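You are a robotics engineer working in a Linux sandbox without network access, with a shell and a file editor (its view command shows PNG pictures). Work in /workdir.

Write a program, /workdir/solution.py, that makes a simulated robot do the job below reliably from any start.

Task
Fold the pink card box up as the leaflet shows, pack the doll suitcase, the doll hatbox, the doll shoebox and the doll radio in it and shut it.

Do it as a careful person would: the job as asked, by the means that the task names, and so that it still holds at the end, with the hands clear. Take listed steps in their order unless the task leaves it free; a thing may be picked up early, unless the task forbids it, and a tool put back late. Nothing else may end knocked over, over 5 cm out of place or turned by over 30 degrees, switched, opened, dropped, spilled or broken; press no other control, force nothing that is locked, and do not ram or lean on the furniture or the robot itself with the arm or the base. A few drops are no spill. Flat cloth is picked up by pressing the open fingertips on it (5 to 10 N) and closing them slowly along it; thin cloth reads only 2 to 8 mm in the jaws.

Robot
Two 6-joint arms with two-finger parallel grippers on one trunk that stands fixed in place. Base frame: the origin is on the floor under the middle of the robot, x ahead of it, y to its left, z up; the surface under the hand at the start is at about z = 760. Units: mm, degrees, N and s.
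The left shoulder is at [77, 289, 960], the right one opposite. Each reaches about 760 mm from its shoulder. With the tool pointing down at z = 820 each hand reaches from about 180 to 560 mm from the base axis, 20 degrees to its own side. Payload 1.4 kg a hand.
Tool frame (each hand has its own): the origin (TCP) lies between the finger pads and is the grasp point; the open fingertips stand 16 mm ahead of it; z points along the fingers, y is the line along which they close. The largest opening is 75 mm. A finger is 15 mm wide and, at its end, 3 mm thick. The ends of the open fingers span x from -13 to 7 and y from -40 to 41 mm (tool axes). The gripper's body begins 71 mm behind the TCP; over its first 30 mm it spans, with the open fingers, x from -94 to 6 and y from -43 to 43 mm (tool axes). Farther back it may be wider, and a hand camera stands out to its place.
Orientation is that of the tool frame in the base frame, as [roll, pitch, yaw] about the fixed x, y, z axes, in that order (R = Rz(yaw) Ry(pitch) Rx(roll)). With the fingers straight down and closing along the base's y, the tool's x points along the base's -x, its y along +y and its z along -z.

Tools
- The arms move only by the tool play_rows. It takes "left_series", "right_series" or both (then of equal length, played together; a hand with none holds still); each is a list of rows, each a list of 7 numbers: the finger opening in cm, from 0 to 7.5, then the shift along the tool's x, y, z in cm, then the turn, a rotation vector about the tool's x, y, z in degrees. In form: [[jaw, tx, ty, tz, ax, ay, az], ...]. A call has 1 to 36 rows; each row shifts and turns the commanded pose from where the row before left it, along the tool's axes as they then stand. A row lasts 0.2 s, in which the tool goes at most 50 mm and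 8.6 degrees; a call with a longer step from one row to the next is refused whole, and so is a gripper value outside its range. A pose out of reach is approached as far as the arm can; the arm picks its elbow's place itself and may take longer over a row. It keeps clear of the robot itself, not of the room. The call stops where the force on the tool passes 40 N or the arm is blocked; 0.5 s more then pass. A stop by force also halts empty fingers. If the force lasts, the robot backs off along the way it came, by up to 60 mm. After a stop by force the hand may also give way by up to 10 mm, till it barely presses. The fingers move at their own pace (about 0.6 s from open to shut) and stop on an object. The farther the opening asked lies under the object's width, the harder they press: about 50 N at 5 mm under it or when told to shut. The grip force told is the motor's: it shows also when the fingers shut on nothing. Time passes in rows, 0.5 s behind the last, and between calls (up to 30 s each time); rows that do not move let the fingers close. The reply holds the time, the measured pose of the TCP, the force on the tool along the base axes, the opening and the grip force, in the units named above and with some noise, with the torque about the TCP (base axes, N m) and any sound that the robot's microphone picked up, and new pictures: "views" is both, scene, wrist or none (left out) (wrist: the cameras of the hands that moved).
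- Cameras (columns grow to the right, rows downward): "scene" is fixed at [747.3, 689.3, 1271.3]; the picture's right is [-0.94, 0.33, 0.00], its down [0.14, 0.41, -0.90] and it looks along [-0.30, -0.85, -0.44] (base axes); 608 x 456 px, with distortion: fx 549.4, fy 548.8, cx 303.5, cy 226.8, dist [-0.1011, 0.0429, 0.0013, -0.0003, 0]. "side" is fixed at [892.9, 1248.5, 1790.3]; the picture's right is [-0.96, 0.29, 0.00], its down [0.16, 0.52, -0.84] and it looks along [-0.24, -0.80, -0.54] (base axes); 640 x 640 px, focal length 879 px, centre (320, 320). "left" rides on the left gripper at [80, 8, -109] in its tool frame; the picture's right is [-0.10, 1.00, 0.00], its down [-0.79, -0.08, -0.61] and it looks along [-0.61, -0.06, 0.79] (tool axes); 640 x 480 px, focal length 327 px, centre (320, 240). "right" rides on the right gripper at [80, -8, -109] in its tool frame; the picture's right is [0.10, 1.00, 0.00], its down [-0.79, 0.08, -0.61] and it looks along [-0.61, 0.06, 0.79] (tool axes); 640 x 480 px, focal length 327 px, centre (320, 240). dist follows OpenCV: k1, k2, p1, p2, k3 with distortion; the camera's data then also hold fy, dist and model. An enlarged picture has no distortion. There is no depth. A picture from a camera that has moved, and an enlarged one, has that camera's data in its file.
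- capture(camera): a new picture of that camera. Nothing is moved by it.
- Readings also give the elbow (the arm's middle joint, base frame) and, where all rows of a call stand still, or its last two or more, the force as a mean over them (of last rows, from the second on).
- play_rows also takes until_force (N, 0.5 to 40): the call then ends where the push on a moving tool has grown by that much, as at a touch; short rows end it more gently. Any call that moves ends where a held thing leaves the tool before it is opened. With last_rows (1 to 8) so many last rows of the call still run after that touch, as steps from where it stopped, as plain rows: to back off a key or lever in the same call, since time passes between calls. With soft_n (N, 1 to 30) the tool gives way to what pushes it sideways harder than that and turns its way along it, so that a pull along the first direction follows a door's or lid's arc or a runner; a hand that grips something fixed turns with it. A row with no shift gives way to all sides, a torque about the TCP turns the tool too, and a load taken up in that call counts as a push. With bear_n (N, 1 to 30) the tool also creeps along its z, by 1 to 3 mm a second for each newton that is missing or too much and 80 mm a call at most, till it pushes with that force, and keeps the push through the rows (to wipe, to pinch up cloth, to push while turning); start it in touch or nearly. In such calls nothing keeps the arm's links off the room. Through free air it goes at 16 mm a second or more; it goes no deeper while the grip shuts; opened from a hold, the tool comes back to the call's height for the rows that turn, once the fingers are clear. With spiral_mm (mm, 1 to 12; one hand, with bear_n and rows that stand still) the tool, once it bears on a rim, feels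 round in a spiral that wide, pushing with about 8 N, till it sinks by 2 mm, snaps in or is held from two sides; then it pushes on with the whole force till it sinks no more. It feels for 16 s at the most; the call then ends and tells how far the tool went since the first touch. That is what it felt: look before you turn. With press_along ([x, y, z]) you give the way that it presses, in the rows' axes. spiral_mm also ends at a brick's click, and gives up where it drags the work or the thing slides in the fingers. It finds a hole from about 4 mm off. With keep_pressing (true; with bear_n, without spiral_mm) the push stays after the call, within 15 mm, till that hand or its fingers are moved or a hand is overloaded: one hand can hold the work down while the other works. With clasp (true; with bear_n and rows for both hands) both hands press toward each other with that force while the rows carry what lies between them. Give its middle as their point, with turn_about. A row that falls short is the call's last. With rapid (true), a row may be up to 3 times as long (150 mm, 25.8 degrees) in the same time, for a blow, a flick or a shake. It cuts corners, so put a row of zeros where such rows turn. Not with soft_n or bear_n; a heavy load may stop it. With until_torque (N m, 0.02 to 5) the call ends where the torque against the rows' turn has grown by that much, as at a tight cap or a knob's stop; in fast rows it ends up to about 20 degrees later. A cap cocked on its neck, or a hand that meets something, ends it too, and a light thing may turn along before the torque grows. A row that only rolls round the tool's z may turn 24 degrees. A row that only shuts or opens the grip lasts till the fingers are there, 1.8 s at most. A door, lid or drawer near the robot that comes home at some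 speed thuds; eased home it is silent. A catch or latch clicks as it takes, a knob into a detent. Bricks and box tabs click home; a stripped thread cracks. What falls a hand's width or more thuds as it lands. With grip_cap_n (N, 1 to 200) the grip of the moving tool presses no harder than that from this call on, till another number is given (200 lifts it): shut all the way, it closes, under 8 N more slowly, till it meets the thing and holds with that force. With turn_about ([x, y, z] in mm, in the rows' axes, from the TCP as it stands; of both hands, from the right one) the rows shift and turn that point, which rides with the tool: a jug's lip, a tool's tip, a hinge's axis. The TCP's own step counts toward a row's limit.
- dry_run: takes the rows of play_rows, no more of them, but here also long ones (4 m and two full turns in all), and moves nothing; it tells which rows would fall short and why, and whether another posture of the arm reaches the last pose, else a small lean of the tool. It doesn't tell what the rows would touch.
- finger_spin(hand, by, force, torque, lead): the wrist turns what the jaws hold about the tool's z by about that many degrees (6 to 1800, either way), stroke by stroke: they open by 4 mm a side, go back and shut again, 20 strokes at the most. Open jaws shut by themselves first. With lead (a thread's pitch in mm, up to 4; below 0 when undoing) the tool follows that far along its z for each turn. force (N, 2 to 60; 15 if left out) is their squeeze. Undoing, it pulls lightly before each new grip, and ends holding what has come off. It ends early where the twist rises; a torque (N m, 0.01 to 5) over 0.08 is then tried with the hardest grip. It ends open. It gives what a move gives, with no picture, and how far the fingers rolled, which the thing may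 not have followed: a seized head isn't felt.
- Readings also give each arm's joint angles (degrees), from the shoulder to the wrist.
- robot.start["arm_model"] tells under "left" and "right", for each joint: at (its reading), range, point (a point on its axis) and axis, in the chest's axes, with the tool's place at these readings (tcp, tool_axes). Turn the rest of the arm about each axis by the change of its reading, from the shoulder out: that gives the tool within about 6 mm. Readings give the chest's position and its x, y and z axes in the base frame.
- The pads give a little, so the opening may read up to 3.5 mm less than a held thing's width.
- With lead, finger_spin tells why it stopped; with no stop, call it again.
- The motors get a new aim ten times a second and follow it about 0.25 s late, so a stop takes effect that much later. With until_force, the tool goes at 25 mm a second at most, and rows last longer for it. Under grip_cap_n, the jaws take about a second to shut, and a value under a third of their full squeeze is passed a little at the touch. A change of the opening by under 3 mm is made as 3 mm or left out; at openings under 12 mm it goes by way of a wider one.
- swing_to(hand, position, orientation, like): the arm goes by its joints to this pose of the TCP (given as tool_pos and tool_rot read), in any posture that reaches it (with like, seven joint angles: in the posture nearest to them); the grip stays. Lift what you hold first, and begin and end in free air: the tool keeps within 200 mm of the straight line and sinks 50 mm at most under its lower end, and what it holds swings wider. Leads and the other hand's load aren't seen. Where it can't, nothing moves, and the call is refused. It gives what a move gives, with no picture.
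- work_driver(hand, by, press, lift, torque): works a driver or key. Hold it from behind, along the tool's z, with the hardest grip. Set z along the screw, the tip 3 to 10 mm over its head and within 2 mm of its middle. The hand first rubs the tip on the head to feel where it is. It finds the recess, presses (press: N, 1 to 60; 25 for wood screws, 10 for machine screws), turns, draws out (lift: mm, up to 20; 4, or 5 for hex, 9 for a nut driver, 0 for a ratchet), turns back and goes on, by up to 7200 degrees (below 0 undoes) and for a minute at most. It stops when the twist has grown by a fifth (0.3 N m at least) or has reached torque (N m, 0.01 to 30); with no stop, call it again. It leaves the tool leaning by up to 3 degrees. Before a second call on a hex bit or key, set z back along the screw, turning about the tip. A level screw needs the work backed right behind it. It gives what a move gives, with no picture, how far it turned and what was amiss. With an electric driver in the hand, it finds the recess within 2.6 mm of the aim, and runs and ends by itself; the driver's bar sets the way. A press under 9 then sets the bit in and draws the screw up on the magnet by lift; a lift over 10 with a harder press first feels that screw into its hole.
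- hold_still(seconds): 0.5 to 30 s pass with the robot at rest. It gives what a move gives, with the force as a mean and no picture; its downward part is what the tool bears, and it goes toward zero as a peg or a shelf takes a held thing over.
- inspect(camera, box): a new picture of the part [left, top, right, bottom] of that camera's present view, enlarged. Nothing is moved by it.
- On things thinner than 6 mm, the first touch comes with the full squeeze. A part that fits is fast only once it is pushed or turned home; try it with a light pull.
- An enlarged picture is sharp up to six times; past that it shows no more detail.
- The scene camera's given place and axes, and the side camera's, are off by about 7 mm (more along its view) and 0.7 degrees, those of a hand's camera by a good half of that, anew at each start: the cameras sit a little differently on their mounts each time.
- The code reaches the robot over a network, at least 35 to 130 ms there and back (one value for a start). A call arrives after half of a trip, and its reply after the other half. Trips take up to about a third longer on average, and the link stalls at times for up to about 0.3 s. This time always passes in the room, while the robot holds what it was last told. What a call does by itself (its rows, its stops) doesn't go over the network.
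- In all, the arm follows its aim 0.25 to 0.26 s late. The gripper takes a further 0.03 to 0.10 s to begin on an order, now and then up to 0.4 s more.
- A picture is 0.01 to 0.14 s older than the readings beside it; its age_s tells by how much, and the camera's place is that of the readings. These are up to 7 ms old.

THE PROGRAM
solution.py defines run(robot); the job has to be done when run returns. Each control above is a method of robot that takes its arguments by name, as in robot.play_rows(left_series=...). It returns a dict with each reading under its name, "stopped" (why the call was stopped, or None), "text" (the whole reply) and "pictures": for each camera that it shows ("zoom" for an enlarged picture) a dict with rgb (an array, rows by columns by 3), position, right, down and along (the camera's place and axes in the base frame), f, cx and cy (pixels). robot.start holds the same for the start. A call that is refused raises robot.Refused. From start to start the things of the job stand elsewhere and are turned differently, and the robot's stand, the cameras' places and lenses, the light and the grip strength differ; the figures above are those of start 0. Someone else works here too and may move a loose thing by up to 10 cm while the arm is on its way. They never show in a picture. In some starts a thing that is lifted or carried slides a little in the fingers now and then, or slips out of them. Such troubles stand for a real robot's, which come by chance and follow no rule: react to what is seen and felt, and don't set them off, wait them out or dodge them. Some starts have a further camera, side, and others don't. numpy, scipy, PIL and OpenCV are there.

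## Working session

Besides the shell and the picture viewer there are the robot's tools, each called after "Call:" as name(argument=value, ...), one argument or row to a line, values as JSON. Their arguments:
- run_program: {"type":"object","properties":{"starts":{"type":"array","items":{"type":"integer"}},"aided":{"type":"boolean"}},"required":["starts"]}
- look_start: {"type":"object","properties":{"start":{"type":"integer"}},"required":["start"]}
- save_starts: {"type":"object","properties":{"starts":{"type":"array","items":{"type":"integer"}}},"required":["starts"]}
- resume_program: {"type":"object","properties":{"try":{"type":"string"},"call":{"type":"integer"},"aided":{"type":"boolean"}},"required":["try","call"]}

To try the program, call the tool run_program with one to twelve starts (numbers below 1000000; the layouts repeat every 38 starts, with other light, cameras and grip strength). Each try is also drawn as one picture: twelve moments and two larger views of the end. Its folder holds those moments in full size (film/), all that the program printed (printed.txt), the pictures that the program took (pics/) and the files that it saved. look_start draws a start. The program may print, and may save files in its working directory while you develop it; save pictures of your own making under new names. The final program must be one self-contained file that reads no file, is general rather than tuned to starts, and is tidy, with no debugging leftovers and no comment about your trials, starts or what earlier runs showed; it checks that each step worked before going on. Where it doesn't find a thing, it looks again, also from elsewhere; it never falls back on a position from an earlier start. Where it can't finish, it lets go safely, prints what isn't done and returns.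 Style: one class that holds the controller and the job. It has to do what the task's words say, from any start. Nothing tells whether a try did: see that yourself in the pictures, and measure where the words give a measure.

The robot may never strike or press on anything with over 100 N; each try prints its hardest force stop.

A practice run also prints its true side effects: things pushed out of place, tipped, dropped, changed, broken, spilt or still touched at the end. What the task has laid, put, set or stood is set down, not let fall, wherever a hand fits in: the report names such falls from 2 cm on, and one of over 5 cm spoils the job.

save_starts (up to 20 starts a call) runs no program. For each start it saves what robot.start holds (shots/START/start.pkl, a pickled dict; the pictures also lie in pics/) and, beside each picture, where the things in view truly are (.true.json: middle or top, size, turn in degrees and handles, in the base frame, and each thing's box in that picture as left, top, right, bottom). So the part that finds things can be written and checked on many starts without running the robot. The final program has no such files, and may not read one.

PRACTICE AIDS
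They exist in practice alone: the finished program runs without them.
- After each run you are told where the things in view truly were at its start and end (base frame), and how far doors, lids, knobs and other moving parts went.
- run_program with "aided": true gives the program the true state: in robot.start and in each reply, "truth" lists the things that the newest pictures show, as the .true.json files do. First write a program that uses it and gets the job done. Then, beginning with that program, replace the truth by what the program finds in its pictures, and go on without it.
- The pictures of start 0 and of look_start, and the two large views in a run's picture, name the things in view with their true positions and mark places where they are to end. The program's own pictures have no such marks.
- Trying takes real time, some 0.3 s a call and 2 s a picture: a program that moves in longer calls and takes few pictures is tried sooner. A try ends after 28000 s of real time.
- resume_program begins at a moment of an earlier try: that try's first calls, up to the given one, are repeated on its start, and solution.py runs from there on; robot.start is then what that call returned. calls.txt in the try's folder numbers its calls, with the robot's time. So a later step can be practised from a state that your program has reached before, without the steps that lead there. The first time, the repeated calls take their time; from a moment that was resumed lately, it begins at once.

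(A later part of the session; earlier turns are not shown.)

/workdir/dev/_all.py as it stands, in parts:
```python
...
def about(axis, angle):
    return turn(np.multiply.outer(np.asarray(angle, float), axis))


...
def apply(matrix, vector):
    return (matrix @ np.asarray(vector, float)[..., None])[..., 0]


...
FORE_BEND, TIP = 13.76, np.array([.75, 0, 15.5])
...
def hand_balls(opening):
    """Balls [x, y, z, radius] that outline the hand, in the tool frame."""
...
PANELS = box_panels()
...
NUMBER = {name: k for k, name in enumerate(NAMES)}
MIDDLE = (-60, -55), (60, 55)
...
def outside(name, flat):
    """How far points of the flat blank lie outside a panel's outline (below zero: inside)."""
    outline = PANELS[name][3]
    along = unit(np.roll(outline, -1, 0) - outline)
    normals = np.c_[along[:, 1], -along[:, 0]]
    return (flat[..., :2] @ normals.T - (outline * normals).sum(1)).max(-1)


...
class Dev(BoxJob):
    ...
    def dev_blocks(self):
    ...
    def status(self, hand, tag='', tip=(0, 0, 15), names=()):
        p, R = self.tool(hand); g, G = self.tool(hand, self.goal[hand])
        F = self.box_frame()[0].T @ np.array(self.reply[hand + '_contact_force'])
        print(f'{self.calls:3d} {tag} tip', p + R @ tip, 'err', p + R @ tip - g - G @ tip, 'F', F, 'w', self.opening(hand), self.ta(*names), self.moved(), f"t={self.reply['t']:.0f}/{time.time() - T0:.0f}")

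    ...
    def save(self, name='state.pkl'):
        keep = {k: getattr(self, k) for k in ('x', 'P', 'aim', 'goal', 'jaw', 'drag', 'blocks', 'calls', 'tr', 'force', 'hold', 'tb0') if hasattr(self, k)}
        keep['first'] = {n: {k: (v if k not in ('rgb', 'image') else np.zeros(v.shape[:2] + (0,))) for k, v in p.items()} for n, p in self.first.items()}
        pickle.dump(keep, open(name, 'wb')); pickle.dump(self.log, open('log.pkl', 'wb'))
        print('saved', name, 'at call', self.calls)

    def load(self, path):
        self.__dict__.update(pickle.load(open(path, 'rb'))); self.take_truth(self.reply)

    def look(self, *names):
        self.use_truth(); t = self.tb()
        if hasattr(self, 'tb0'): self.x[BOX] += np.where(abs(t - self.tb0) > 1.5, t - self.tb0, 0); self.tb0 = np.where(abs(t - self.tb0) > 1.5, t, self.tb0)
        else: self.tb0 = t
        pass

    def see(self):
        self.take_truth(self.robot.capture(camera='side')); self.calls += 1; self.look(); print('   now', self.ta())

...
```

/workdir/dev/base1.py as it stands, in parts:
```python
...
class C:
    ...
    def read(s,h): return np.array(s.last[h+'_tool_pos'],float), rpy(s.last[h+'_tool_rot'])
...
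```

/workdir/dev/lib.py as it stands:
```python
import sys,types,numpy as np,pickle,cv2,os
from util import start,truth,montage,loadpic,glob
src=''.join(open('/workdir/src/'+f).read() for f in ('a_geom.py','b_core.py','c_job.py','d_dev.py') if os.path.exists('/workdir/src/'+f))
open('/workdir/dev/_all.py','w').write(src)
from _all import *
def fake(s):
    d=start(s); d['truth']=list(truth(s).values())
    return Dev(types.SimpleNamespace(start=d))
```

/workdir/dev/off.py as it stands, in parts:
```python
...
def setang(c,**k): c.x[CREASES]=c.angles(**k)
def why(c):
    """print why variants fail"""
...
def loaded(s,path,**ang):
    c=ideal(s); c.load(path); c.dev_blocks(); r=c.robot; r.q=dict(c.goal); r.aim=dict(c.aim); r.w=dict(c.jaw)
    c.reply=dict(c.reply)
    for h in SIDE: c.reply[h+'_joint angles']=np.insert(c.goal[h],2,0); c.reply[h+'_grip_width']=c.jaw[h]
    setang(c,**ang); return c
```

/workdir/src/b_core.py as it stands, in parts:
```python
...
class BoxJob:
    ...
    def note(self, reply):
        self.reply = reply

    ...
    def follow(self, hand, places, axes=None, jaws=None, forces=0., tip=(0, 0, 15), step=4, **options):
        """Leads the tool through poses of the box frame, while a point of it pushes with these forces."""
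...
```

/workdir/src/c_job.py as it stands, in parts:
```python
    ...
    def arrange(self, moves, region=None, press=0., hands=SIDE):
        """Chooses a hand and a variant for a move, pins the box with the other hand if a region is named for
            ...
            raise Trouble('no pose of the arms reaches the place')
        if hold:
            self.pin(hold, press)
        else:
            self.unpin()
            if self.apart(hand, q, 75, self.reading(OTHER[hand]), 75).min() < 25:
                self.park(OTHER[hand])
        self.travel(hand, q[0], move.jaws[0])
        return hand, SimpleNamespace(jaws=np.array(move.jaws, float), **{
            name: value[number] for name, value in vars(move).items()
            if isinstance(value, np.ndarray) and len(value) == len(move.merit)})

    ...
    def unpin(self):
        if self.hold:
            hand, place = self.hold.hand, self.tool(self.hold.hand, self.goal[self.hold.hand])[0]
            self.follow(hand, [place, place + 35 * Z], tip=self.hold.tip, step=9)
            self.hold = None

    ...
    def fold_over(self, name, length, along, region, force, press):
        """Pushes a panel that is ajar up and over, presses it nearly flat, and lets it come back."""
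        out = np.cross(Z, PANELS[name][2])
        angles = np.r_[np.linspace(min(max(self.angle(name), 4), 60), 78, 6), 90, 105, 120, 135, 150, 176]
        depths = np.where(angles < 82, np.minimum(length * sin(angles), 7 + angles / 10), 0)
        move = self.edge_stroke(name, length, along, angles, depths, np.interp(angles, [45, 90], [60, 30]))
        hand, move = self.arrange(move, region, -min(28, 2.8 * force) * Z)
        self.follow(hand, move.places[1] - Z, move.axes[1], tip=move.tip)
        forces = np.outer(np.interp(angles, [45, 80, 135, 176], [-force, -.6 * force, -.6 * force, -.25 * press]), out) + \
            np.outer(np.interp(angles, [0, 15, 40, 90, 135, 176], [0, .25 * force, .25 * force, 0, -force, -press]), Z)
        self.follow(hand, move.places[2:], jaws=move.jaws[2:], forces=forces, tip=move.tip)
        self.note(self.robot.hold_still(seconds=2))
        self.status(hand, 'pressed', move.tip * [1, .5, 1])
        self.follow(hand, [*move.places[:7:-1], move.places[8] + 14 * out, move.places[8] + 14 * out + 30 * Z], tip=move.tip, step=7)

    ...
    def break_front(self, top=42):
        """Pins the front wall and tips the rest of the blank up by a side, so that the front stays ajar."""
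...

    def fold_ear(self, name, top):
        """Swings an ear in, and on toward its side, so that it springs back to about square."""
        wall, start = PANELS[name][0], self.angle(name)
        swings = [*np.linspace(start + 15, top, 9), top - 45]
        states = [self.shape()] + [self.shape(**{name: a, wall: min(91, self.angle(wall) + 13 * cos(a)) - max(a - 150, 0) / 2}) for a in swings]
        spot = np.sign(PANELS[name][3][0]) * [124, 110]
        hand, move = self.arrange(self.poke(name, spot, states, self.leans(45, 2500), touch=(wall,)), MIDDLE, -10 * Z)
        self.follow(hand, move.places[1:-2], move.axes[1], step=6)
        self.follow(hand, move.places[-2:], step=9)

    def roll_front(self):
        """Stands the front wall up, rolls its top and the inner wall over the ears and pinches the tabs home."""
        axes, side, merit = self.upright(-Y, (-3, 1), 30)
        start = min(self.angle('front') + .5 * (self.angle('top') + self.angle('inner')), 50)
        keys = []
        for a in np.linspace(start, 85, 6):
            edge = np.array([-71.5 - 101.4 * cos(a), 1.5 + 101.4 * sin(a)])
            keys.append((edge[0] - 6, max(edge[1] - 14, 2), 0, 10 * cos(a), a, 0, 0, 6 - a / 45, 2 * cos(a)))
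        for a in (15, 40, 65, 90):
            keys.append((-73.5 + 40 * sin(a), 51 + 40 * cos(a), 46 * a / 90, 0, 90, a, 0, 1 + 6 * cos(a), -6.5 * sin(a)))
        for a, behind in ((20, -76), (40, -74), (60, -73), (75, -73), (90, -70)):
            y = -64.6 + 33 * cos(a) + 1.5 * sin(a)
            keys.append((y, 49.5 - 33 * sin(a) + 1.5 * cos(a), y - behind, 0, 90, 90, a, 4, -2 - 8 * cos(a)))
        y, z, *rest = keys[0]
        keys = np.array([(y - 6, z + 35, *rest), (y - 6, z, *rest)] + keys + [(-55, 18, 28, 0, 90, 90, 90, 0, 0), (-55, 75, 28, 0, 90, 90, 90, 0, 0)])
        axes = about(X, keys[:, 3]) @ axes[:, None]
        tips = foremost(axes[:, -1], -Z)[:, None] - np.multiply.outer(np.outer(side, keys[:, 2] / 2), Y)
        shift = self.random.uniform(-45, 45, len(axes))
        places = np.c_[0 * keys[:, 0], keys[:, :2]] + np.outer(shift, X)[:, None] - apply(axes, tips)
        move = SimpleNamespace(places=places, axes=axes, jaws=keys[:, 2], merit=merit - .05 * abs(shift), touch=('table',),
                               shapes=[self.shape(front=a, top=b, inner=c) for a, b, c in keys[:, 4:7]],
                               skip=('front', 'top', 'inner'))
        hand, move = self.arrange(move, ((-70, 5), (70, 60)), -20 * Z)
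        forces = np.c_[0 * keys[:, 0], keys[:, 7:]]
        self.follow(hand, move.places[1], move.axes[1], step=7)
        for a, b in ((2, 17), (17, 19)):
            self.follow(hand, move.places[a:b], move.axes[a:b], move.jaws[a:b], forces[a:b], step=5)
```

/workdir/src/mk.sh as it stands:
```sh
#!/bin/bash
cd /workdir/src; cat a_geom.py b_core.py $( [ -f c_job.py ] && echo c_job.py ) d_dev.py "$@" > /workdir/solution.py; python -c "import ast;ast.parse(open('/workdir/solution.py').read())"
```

View /workdir/runs/034_start25/film.png

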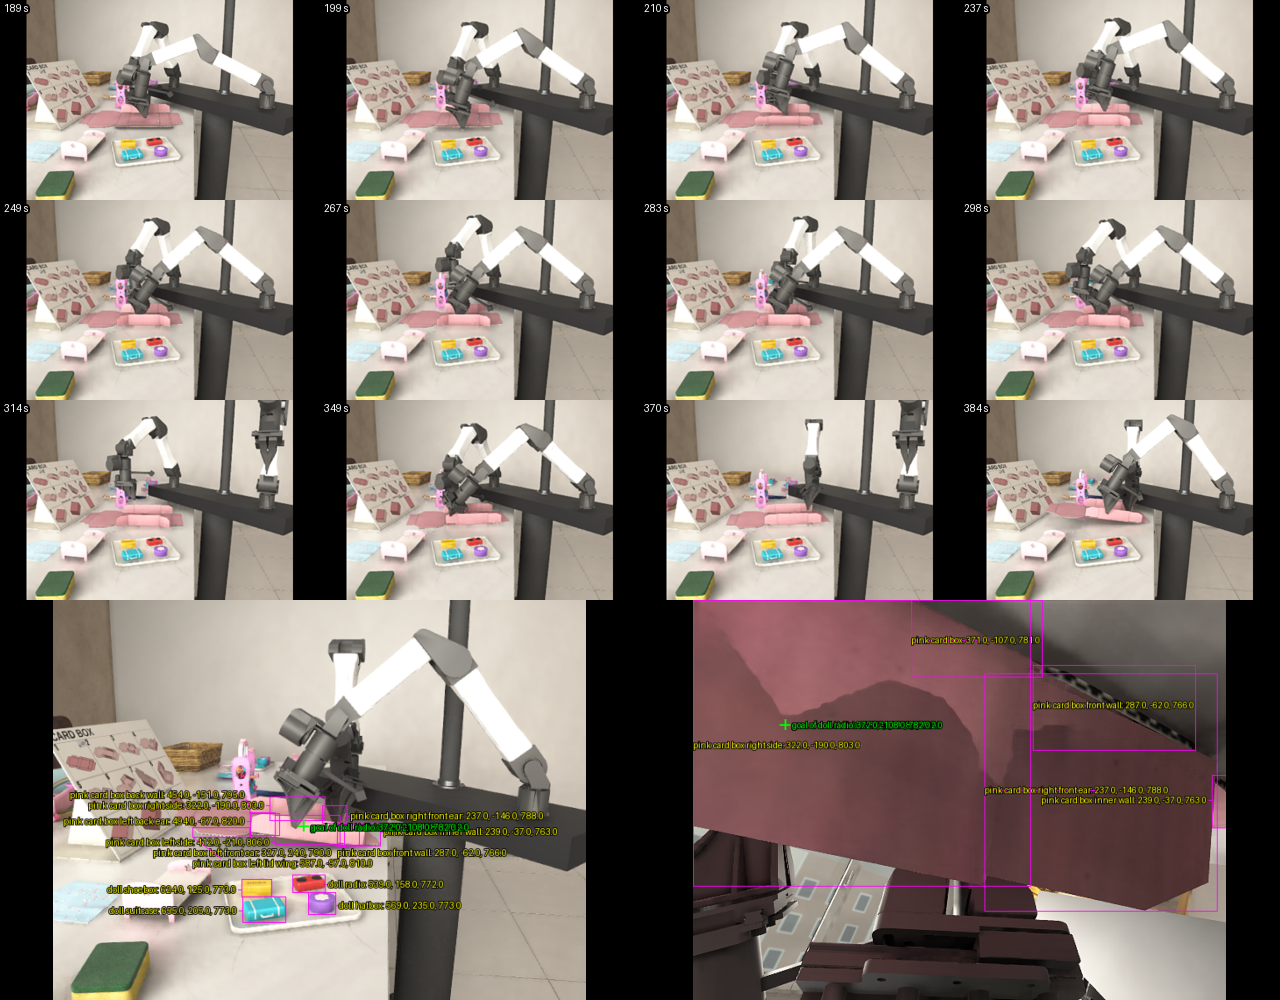

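```bash
cd /workdir; cd src; python - <<'EOF'
c=open('c_job.py').read()
c=c.replace('''        self.note(self.robot.hold_still(seconds=2))
        self.status(hand, 'pressed', move.tip * [1, .5, 1])
''','')
i=c.index("    def fold_ear("); j=c.index("    def roll_front(")
c=c[:i]+'''    def sweep(self, name, along, radius, keys, shapes, pitch=35, count=600):
        """A move in which one finger swings a panel round its crease while the other goes behind the panel that it
        hangs on. The fingers point along the crease. Keys: the crease's angle, the fingertips' place along it, their
        lean, the gap before the pushing finger, and how far the other finger is behind (None: the jaws are shut)."""
        parent, point, axis, *_ = PANELS[name]
        side, pitches = self.random.choice([-1., 1.], count), self.random.uniform(-pitch, pitch, count)
        y, z = np.outer(side, Z), apply(about(Z, pitches), along)
        upright = np.stack([np.cross(y, z), y, z], -1)
        balls = hand_balls(0)
        finger = balls[(balls[:, 3] == 0) & (balls[:, 2] > -46) & (balls[:, 1] >= 0), :3] - TIP
        finger = finger * np.c_[side ** 2, side, side ** 2][:, None]
        places, axes, jaws, merit = [], [], [], -.06 * abs(pitches)
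        for (angle, station, lean, gap, behind), shape in zip(keys, shapes):
            tool, swing = about(np.cross(along, Z), lean) @ upright, about(axis, angle)
            spot = point + station * along + radius * np.cross(Z, axis) - 1.5 * Z
            flat = finger @ np.swapaxes(tool, 1, 2) @ swing + spot
            depth = np.where(outside(name, flat) < 0, flat[..., 2], 0).max(1)
            tip = (spot - point - np.outer(depth + gap, Z)) @ swing.T + point
            jaw = 0 * depth if behind is None else np.clip(tip[:, 2] + behind, 0, 75)
            turns, shift = (part[NUMBER[parent]] for part in shape)
            places.append((tip - tool @ TIP - (side * jaw / 2)[:, None] * tool[..., 1]) @ turns.T + shift)
            axes.append(turns @ tool)
            jaws.append(jaw)
            merit -= .08 * depth * (angle >= 0)
        return SimpleNamespace(places=np.stack(places, 1), axes=np.stack(axes, 1), openings=np.stack(jaws, 1),
                               jaws=np.median(jaws, 1), shapes=shapes, merit=merit, touch=(parent,), skip=(name,))

    def fold_ear(self, name):
        """Swings an ear in and pinches it flat on its side, so that it springs back to square."""
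        wall, start = PANELS[name][0], self.angle(name)
        along = -np.sign(PANELS[name][3][0, 0]) * X
        keys = [(start, -160, 20, 12, None), (start, -110, 20, 12, None)] if start < 50 else \\
            [(start, -160, 0, 12, 10), (start, -122, 0, 12, 10)]
        keys += [key for key in ((-10, -107, 22, 0, None), (15, -107, 22, 0, None), (40, -108, 20, 0, None),
                                 (60, -114, 10, 0, 0), (80, -121, 0, 0, 10), (105, -122, 0, 0, 9), (130, -122, 0, 0, 7),
                                 (155, -122, 0, 0, 4), (180, -122, 0, -2, 0)) if key[0] > start]
        keys += [(130, -122, 0, 0, 4), (85, -122, 0, 6, 10), (85, -165, 0, 6, 10)]
        shapes = [self.shape(**{name: key[0], wall: 92}) for key in keys]
        hand, move = self.arrange(self.sweep(name, along, 40, keys, shapes), MIDDLE, -16 * Z)
        self.follow(hand, move.places[1], move.axes[1], step=8)
        self.follow(hand, move.places[2:-3], move.axes[2:-3], move.openings[2:-3], step=6)
        self.follow(hand, move.places[-3:], move.axes[-3:], move.openings[-3:], step=8)

'''+c[j:]
c=c.replace('''        return hand, SimpleNamespace(jaws=np.array(move.jaws, float), **{
            name: value[number] for name, value in vars(move).items()
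            if isinstance(value, np.ndarray) and len(value) == len(move.merit)})''','''        return hand, SimpleNamespace(**{
            name: value[number] if isinstance(value, np.ndarray) and len(value) == len(move.merit) else value
            for name, value in vars(move).items()})''')
open('c_job.py','w').write(c)
EOF
cat > e7.py <<'EOF'


def run(robot):
    c = Dev(robot); c.load('/workdir/runs/034_start25/sides.pkl'); c.dev_blocks(); c.look()
    for name in ('earR', 'rearR', 'earL', 'rearL'):
        c.split = ('fold_ear',) if name == 'earR' else ()
        c.fold_ear(name); c.see()
        if c.angle(name) < 60: return
    c.save('ears.pkl')
    c.break_front(); c.unpin(); c.see(); c.save('ajar.pkl')
    c.split = ('roll_front',)
    c.roll_front(); c.see(); c.save()
EOF
./mk.sh e7.py; cd ../dev; cat > t32.py <<'EOF'
from off import *
c=loaded(25,'/workdir/runs/034_start25/sides.pkl'); why(c)
f=c.follow
def fo(hand,places,axes=None,jaws=None,*a,**k):
    if jaws is not None and np.size(jaws)>1: print(np.c_[places,jaws,axes[:,:,2]*100].round(0))
    return f(hand,places,axes,jaws,*a,**k)
for name in ('earR','rearR', 'earL','rearL'):
    c.follow=fo if name=='earR' else f
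    c.fold_ear(name); setang(c,**{name:92,'side'+name[-1]:91})
EOF
python t32.py
```

```text
  opt left 0 reach 60 / 600 best []
     key 0 {'beam': (12.3, 0.42)}
     key 1 {'beam': (-37.4, 0.0), 'post': (7.3, 0.33)}
     key 2 {'beam': (-42.6, 0.0)}
     key 3 {'beam': (-43.2, 0.0)}
     key 4 {'beam': (-41.6, 0.0)}
     key 5 {'beam': (-34.4, 0.0)}
     key 6 {'beam': (-24.1, 0.0)}
     key 7 {'beam': (-21.6, 0.0)}
     key 8 {'beam': (-9.2, 0.0)}
     key 9 {'beam': (-0.7, 0.0)}
     key 10 {'beam': (-0.8, 0.0)}
     key 11 {'beam': (-8.4, 0.0)}
     key 12 {'beam': (-23.1, 0.0)}
  opt right 0 reach 451 / 600 best []
     key 1 {'beam': (40.8, 0.35)}
     key 2 {'beam': (33.6, 0.33)}
     key 3 {'beam': (33.2, 0.33)}
     key 4 {'beam': (30.0, 0.33)}
     key 5 {'beam': (27.5, 0.22)}
     key 6 {'beam': (39.8, 0.25)}
     key 12 {'beam': (40.3, 0.27)}Traceback (most recent call last):
  File "/workdir/dev/t32.py", line 9, in <module>
    c.fold_ear(name); setang(c,**{name:92,'side'+name[-1]:91})
    ~~~~~~~~~~^^^^^^
  File "/workdir/dev/_all.py", line 990, in fold_ear
    hand, move = self.arrange(self.sweep(name, along, 40, keys, shapes), MIDDLE, -16 * Z)
                 ~~~~~~~~~~~~^^^^^^^^^^^^^^^^^^^^^^^^^^^^^^^^^^^^^^^^^^^^^^^^^^^^^^^^^^^^
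  File "/workdir/dev/_all.py", line 1146, in arrange
    t = time.time(); r = super().arrange(move, *a, **k); h, m = r
                         ~~~~~~~~~~~~~~~^^^^^^^^^^^^^^^
  File "/workdir/dev/_all.py", line 808, in arrange
    raise Trouble('no pose of the arms reaches the place')
_all.Trouble: no pose of the arms reaches the place
```

```bash
cd /workdir; wc -l src/*.py; cat src/mk.sh
```

```text
  315 src/a_geom.py
  433 src/b_core.py
  273 src/c_job.py
  127 src/d_dev.py
   15 src/e1.py
   43 src/e2.py
   28 src/e3.py
   30 src/e4.py
   16 src/e5.py
   16 src/e6.py
   12 src/e7.py
 1308 total
#!/bin/bash
cd /workdir/src; cat a_geom.py b_core.py $( [ -f c_job.py ] && echo c_job.py ) d_dev.py "$@" > /workdir/solution.py; python -c "import ast;ast.parse(open('/workdir/solution.py').read())"
```

```bash
cd /workdir; cat src/a_geom.py
```

```text
"""Folds the pink card box, packs the four doll things in it and shuts it.

Lengths are in mm, angles in degrees. The box frame has its origin on the table under the middle of the
box's bottom, x to the box's right, y toward its lid and z up.
"""
from functools import lru_cache
from itertools import product
from types import SimpleNamespace

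import cv2
import numpy as np
from scipy.spatial.transform import Rotation

TABLE = 760.0
X, Y, Z = np.eye(3)


def turn(vector):
    """Rotation matrices of rotation vectors."""
    vector = np.asarray(vector, float)
    return Rotation.from_rotvec(vector.reshape(-1, 3), degrees=True).as_matrix().reshape(vector.shape + (3,))


def about(axis, angle):
    return turn(np.multiply.outer(np.asarray(angle, float), axis))


def turn_of(matrix):
    return Rotation.from_matrix(matrix).as_rotvec(degrees=True)


def apply(matrix, vector):
    return (matrix @ np.asarray(vector, float)[..., None])[..., 0]


def unit(vector):
    return vector / np.maximum(np.linalg.norm(vector, axis=-1, keepdims=True), 1e-9)


def sin(angle):
    return np.sin(np.radians(angle))


def cos(angle):
    return np.cos(np.radians(angle))


def atan2(y, x):
    return np.degrees(np.arctan2(y, x))


def acos(value):
    return np.degrees(np.arccos(np.clip(value, -1, 1)))


# ---------------------------------------------------------------- the arms

SIDE = {'left': 1, 'right': -1}
OTHER = {'left': 'right', 'right': 'left'}
LIMITS = np.array([[-148, 173], [-88, 118], [2, 175], [-88, 88], [2, 178], [-118, 118.]])
FLANGE = np.array([[0, 0, 1], [0, 1, 0], [-1, 0, 0.]])
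DOWN = np.diag([-1., 1, -1])
UPPER, FORE, WRIST, HAND = 264.0, 252.24, 74.0, np.array([44, 0, 166.3])
FORE_BEND, TIP = 13.76, np.array([.75, 0, 15.5])
STIFFNESS = np.array([80, 80, 80, 10, 10, 10.])
MOUNT = {hand: (np.array([[-.0976 * s, .9952, 0], [-.787, -.0772 * s, -.6122], [-.6093, -.0597 * s, .7907]]).T,
                np.array([80, 7.8 * s, -109.4])) for hand, s in SIDE.items()}


def arm_foot(hand):
    return np.array([60, 300. * SIDE[hand], 960])


def chain(hand, q):
    """The tool's place and axes, and a point on and the direction of each joint's axis."""
    q, s = np.asarray(q, float), SIDE[hand]
    plane = about(Z, -s * q[..., 0])
    out, across = plane[..., 0], plane[..., 1]
    slope = q[..., 1] + q[..., 2] - 90
    pitch = slope + q[..., 3]
    points = [arm_foot(hand) + 0 * out]
    for length, dip in ((20, 0 * slope), (UPPER, q[..., 1] - 90), (FORE, slope - FORE_BEND), (WRIST, pitch)):
        points.append(points[-1] + length * (cos(dip)[..., None] * out - sin(dip)[..., None] * Z))
    wrist = plane @ about(Y, pitch)
    axes = wrist @ about(Z, s * (q[..., 4] - 90)) @ about(X, -s * q[..., 5]) @ FLANGE
    directions = [-s * plane[..., 2], across, across, across, s * wrist[..., 2], -s * axes[..., 2]]
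    return points[-1] + axes @ HAND, axes, np.stack(points + points[-1:], -2), np.stack(directions, -2)


def forward(hand, q):
    return chain(hand, q)[:2]


def inverse(hand, place, axes):
    """Joint angles for tool poses, and how far they stay inside the arm's reach and limits."""
    s = SIDE[hand]
    wrist = place - axes @ HAND - arm_foot(hand)
    bearing = atan2(wrist[..., 1], wrist[..., 0])
    local = about(Z, -bearing) @ axes
    yaw, pitch = 90 - acos(local[..., 1, 2]), atan2(-local[..., 2, 2], local[..., 0, 2])
    r = np.hypot(wrist[..., 0], wrist[..., 1]) - 20 - WRIST * cos(pitch)
    z = wrist[..., 2] + WRIST * sin(pitch)
    span = np.hypot(r, z)
    elbow = 180 + FORE_BEND - acos((UPPER ** 2 + FORE ** 2 - span ** 2) / (2 * UPPER * FORE))
    shoulder = 90 - atan2(z, r) - acos((UPPER ** 2 + span ** 2 - FORE ** 2) / (2 * UPPER * span))
    rest = np.swapaxes(about(Y, pitch) @ about(Z, yaw) @ FLANGE, -1, -2) @ local
    q = np.stack([-s * bearing, shoulder, elbow, pitch - shoulder - elbow + 90, 90 + s * yaw,
                  -s * atan2(rest[..., 1, 0], rest[..., 0, 0])], -1)
    room = np.minimum(q - LIMITS[:, 0], LIMITS[:, 1] - q).min(-1)
    return q, np.minimum(room, UPPER + FORE - span)


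def jacobian(hand, q, point):
    """Metres that a point of the tool goes for a radian of each joint."""
    _, _, points, directions = chain(hand, q)
    return np.cross(directions, point - points) / 1000


def finger_points(side, opening):
    """Corners of slices through one finger, in the tool frame."""
    slices = ((15.5, -5, 2.2), (8, -13, 3.6), (0, -22, 5), (-13, -39, 7), (-26, -58, 12), (-45, -95, 20), (-65, -95, 23))
    return np.array([[[x, side * (opening / 2 + y), z] for x, y in ((6.5, 0), (6.5, thick), (back, thick), (back, 0))]
                     for z, back, thick in slices])


@lru_cache(64)
def hand_balls(opening):
    """Balls [x, y, z, radius] that outline the hand, in the tool frame."""
    balls = []
    for side in (1, -1):
        slices = finger_points(side, opening)
        for upper, lower in zip(slices[:-1], slices[1:]):
            for u in (0, .5):
                a, b, c, d = upper + u * (lower - upper)
                count = int((a[0] - d[0]) / 9) + 2
                balls += [[*p, 0] for p in np.r_[np.linspace(a, d, count), np.linspace(b, c, count)]]
    balls += [[x, y, -80, 15] for x in np.linspace(-82, -8, 5) for y in np.linspace(-30, 30, 4)]
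    balls += [[-44, 0, z, 33] for z in (-110, -135, -166)]
    balls += [[x, 0, -124, 14] for x in (0, 20, 40, 60)] + [[90, 0, -117, 27]]
    return np.array(balls)


def link_balls(points, directions, side):
    """Balls that outline the wrist with its motor, the forearm and the upper arm."""
    shares = [(3, 0, 42), (3, .5, 38), (3, 1, 38)] + [(k, u, 44) for k in (1, 2) for u in (.4, .6, .8)] + \
             [(2, 0, 52), (2, .2, 50)]
    centres = [points[..., k, :] * (1 - u) + points[..., k + 1, :] * u for k, u, _ in shares]
    centres += [points[..., 4, :] + side * out * directions[..., 4, :] for out in (45, 70)]
    return np.stack(centres, -2), np.array([radius for _, _, radius in shares] + [38, 38.])


def foremost(axes, direction, depth=99.):
    """The point of a finger's pad that lies farthest in a direction, among those near its lowest point."""
    x, z = [6.5, 6.5, -5, -13, -22, -39], [-20, 15.5, 15.5, 8, 0, -13]
    share = np.linspace(0, 5, 61)
    outline = np.c_[np.interp(share, range(6), x), 0 * share, np.interp(share, range(6), z)]
    placed = outline @ np.swapaxes(axes, -1, -2)
    near = placed[..., 2] <= placed[..., 2].min(-1, keepdims=True) + depth
    return outline[np.where(near, placed @ direction, -np.inf).argmax(-1)]


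# How far each ball of an arm may be off when the fingertips are where they should be.
LOOSE = np.r_[np.clip(.06 * (15.5 - hand_balls(0)[:, 2]), 0, 8), [8] * 13]


# ---------------------------------------------------------------- the box

def box_panels():
    """name: parent, a point on the crease, its direction, the outline (anticlockwise), its cut edges."""
    def mirror(outline):
        return [(-x, y) for x, y in outline][::-1]

    def both(half):
        return half + mirror(half)

    panels = {
        'base': (None, (0, 0), (1, 0), both([(96.5, -71.5), (96.5, 71.5)]), []),
        'front': ('base', (0, -71.5), (-1, 0), both([(98, -119.5), (98, -71.5)]), [0, 2]),
        'top': ('front', (0, -119.5), (-1, 0), both([(93.5, -126.4), (93.5, -119.5)]), []),
        'inner': ('top', (0, -126.4), (-1, 0), both([(90.4, -172.9), (93.5, -126.4)]), [0, 2]),
        'back': ('base', (0, 71.5), (1, 0), both([(96.3, 71.5), (96.3, 119.5)]), [0, 2]),
        'lid': ('back', (0, 119.5), (1, 0), both([(92, 119.5), (92, 253.2)]), []),
        'flap': ('lid', (0, 253.2), (1, 0), both([(87, 253.2), (75.3, 293.5)]), [0, 1, 2])}
    for tag, s in (('R', 1), ('L', -1)):
        for name, parent, point, axis, outline, cuts in (
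                ('side', 'base', (96.5, 0), (0, -1), [(96.5, -68.3), (144.6, -68.3), (144.6, 68.3), (96.5, 68.3)], [1]),
                ('ear', 'side' + tag, (0, -68.3), (-1, 0),
                 [(99.6, -68.3), (99.6, -128.3), (132.8, -128.3), (142.9, -108), (142.9, -68.3)], [0, 1, 2, 3]),
                ('rear', 'side' + tag, (0, 68.3), (1, 0),
                 [(99.6, 68.3), (142.9, 68.3), (142.9, 104), (132.8, 124), (99.6, 124)], [1, 2, 3, 4]),
                ('wing', 'lid', (92, 0), (0, -1),
                 [(92, 125), (99, 126), (107, 131), (115.5, 141), (124, 153), (132, 170), (132, 231.4), (92, 247)],
                 [1, 2, 3, 4, 5, 6])):
            if s < 0:
                outline, cuts = mirror(outline), [(len(outline) - 2 - i) % len(outline) for i in cuts]
            panels[name + tag] = (parent, (s * point[0], point[1]), (axis[0], s * axis[1]), outline, cuts)
    return {name: (parent, np.array([*point, 1.5]), np.array([*axis, 0.]), np.array(outline, float), cuts)
            for name, (parent, point, axis, outline, cuts) in panels.items()}


PANELS = box_panels()
NAMES = list(PANELS)
NUMBER = {name: k for k, name in enumerate(NAMES)}
MIDDLE = (-60, -55), (60, 55)


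def carriers(name):
    """The panels whose creases move this one."""
    return [name] + carriers(PANELS[name][0]) if PANELS[name][0] else []


CARRIED = np.array([[other in carriers(name) for other in NAMES] for name in NAMES])


def panel_frames(angles):
    """Turn and shift that take each panel from the flat blank to its place in the box frame."""
    turns = turn(np.array([panel[2] for panel in PANELS.values()]) * np.asarray(angles)[:, None])
    axes, shifts = [np.eye(3)], [np.zeros(3)]
    for k, (parent, point, *_) in list(enumerate(PANELS.values()))[1:]:
        axes.append(axes[NUMBER[parent]] @ turns[k])
        shifts.append(axes[NUMBER[parent]] @ (point - turns[k] @ point) + shifts[NUMBER[parent]])
    return np.array(axes), np.array(shifts)


def edge_samples(step=4):
    """Rows [panel, x, y, outward x, outward y] along the blank's cut edges."""
    rows = []
    for k, (name, (_, _, _, outline, cuts)) in enumerate(PANELS.items()):
        edges = [(outline[i], outline[(i + 1) % len(outline)]) for i in cuts]
        if name == 'base':
            for x0, x1 in ((34.5, 71.1), (-71.1, -34.5)):
                edges += [((x0, -62.8), (x1, -62.8)), ((x1, -67.5), (x0, -67.5))]
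        if name == 'inner':
            edges += [((x0, y), (x1, y)) for x0, x1, y in ((-90.4, -71, -172.9), (-68, -38, -175.7), (-35, 35, -172.9),
                                                           (38, 68, -175.7), (71, 90.4, -172.9))]
        for a, b in np.array(edges, float).reshape(-1, 2, 2):
            count, along = max(1, int(np.linalg.norm(b - a) / step)), unit(b - a)
            rows += [[k, *(a + (b - a) * (i + .5) / count), along[1], -along[0]] for i in range(count)]
    return np.array(rows)


EDGES = edge_samples()


def outside(name, flat):
    """How far points of the flat blank lie outside a panel's outline (below zero: inside)."""
    outline = PANELS[name][3]
    along = unit(np.roll(outline, -1, 0) - outline)
    normals = np.c_[along[:, 1], -along[:, 0]]
    return (flat[..., :2] @ normals.T - (outline * normals).sum(1)).max(-1)


def panel_gap(frames, name, points):
    """Distance of points of the box frame from a panel."""
    k = NUMBER[name]
    flat = (points - frames[1][k]) @ frames[0][k]
    beside, above = outside(name, flat), abs(flat[..., 2] - 1.5) - 1.5
    return np.hypot(np.maximum(beside, 0), np.maximum(above, 0)) + np.minimum(np.maximum(beside, above), 0)


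def card_between(frames, eye, points, own, upto=.995):
    """Whether the ray from the eye to each point meets a panel other than its own."""
    met = np.zeros(len(points), bool)
    for k, name in enumerate(NAMES):
        start = (eye - frames[1][k]) @ frames[0][k]
        ray = (points - eye) @ frames[0][k]
        share = (1.5 - start[2]) / np.where(abs(ray[:, 2]) < 1e-9, 1e-9, ray[:, 2])
        met |= (outside(name, start + share[:, None] * ray) < 0) & (share > 0) & (share < upto) & (own != k)
    return met


# ---------------------------------------------------------------- pictures

def project(picture, points):
    """Pixels of points given in the camera's axes."""
    x, y = (points[..., i] / np.maximum(points[..., 2], 1) for i in (0, 1))
    if picture.get('dist') is not None:
        k1, k2, p1, p2, k3 = picture['dist']
        r2 = np.minimum(x * x + y * y, 1.5)
        gain = 1 + k1 * r2 + k2 * r2 ** 2 + k3 * r2 ** 3
        x, y = x * gain + 2 * p1 * x * y + p2 * (r2 + 2 * x * x), y * gain + p1 * (r2 + 2 * y * y) + 2 * p2 * x * y
    return np.stack([picture['f'] * x + picture['cx'], picture.get('fy', picture['f']) * y + picture['cy']], -1)


def told_camera(picture):
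    u, _, v = np.linalg.svd(np.array([picture['right'], picture['down'], picture['along']], float).T)
    return u @ v, np.array(picture['position'], float)


def sample(image, pixels):
    pixels = pixels.astype(np.float32)
    return cv2.remap(image, pixels[..., 0], pixels[..., 1], cv2.INTER_LINEAR, borderMode=cv2.BORDER_REPLICATE)


def fingertip(picture, guess, reach=30):
    """The pixel of a dark finger's apex near a guess, or None."""
    zoom, (x0, y0) = 4, (guess - reach).astype(int)
    grey = picture['rgb'][y0:y0 + int(2.4 * reach), x0:x0 + 2 * reach].max(2).astype(np.float32)
    grey = cv2.GaussianBlur(cv2.resize(grey, None, fx=zoom, fy=zoom, interpolation=cv2.INTER_CUBIC), (0, 0), 2)
    level = (np.percentile(grey, 2) + np.percentile(grey, 60)) / 2
    for _ in range(2):
        dark = cv2.morphologyEx((grey < level).astype(np.uint8), cv2.MORPH_OPEN, np.ones((9, 9), np.uint8))
        _, labels, stats, _ = cv2.connectedComponentsWithStats(dark)
        rooted = [k for k in np.unique(labels[-1]) if k]
        if not rooted:
            return None
        rows, columns = np.nonzero(labels == max(rooted, key=lambda k: stats[k, 4]))
        top = rows.min()
        if not 3 * zoom <= top < len(grey) - 6 * zoom:
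            return None
        middle = columns[rows < top + 3 * zoom].mean()
        j = int(middle)
        level = (grey[top + 3 * zoom:top + 5 * zoom, j].mean()
                 + np.median(grey[max(0, top - 5 * zoom):top - 2 * zoom, max(0, j - 8):j + 8])) / 2
    return np.array([x0 + (middle + .5) / zoom - .5, y0 + top / zoom - .5])
```

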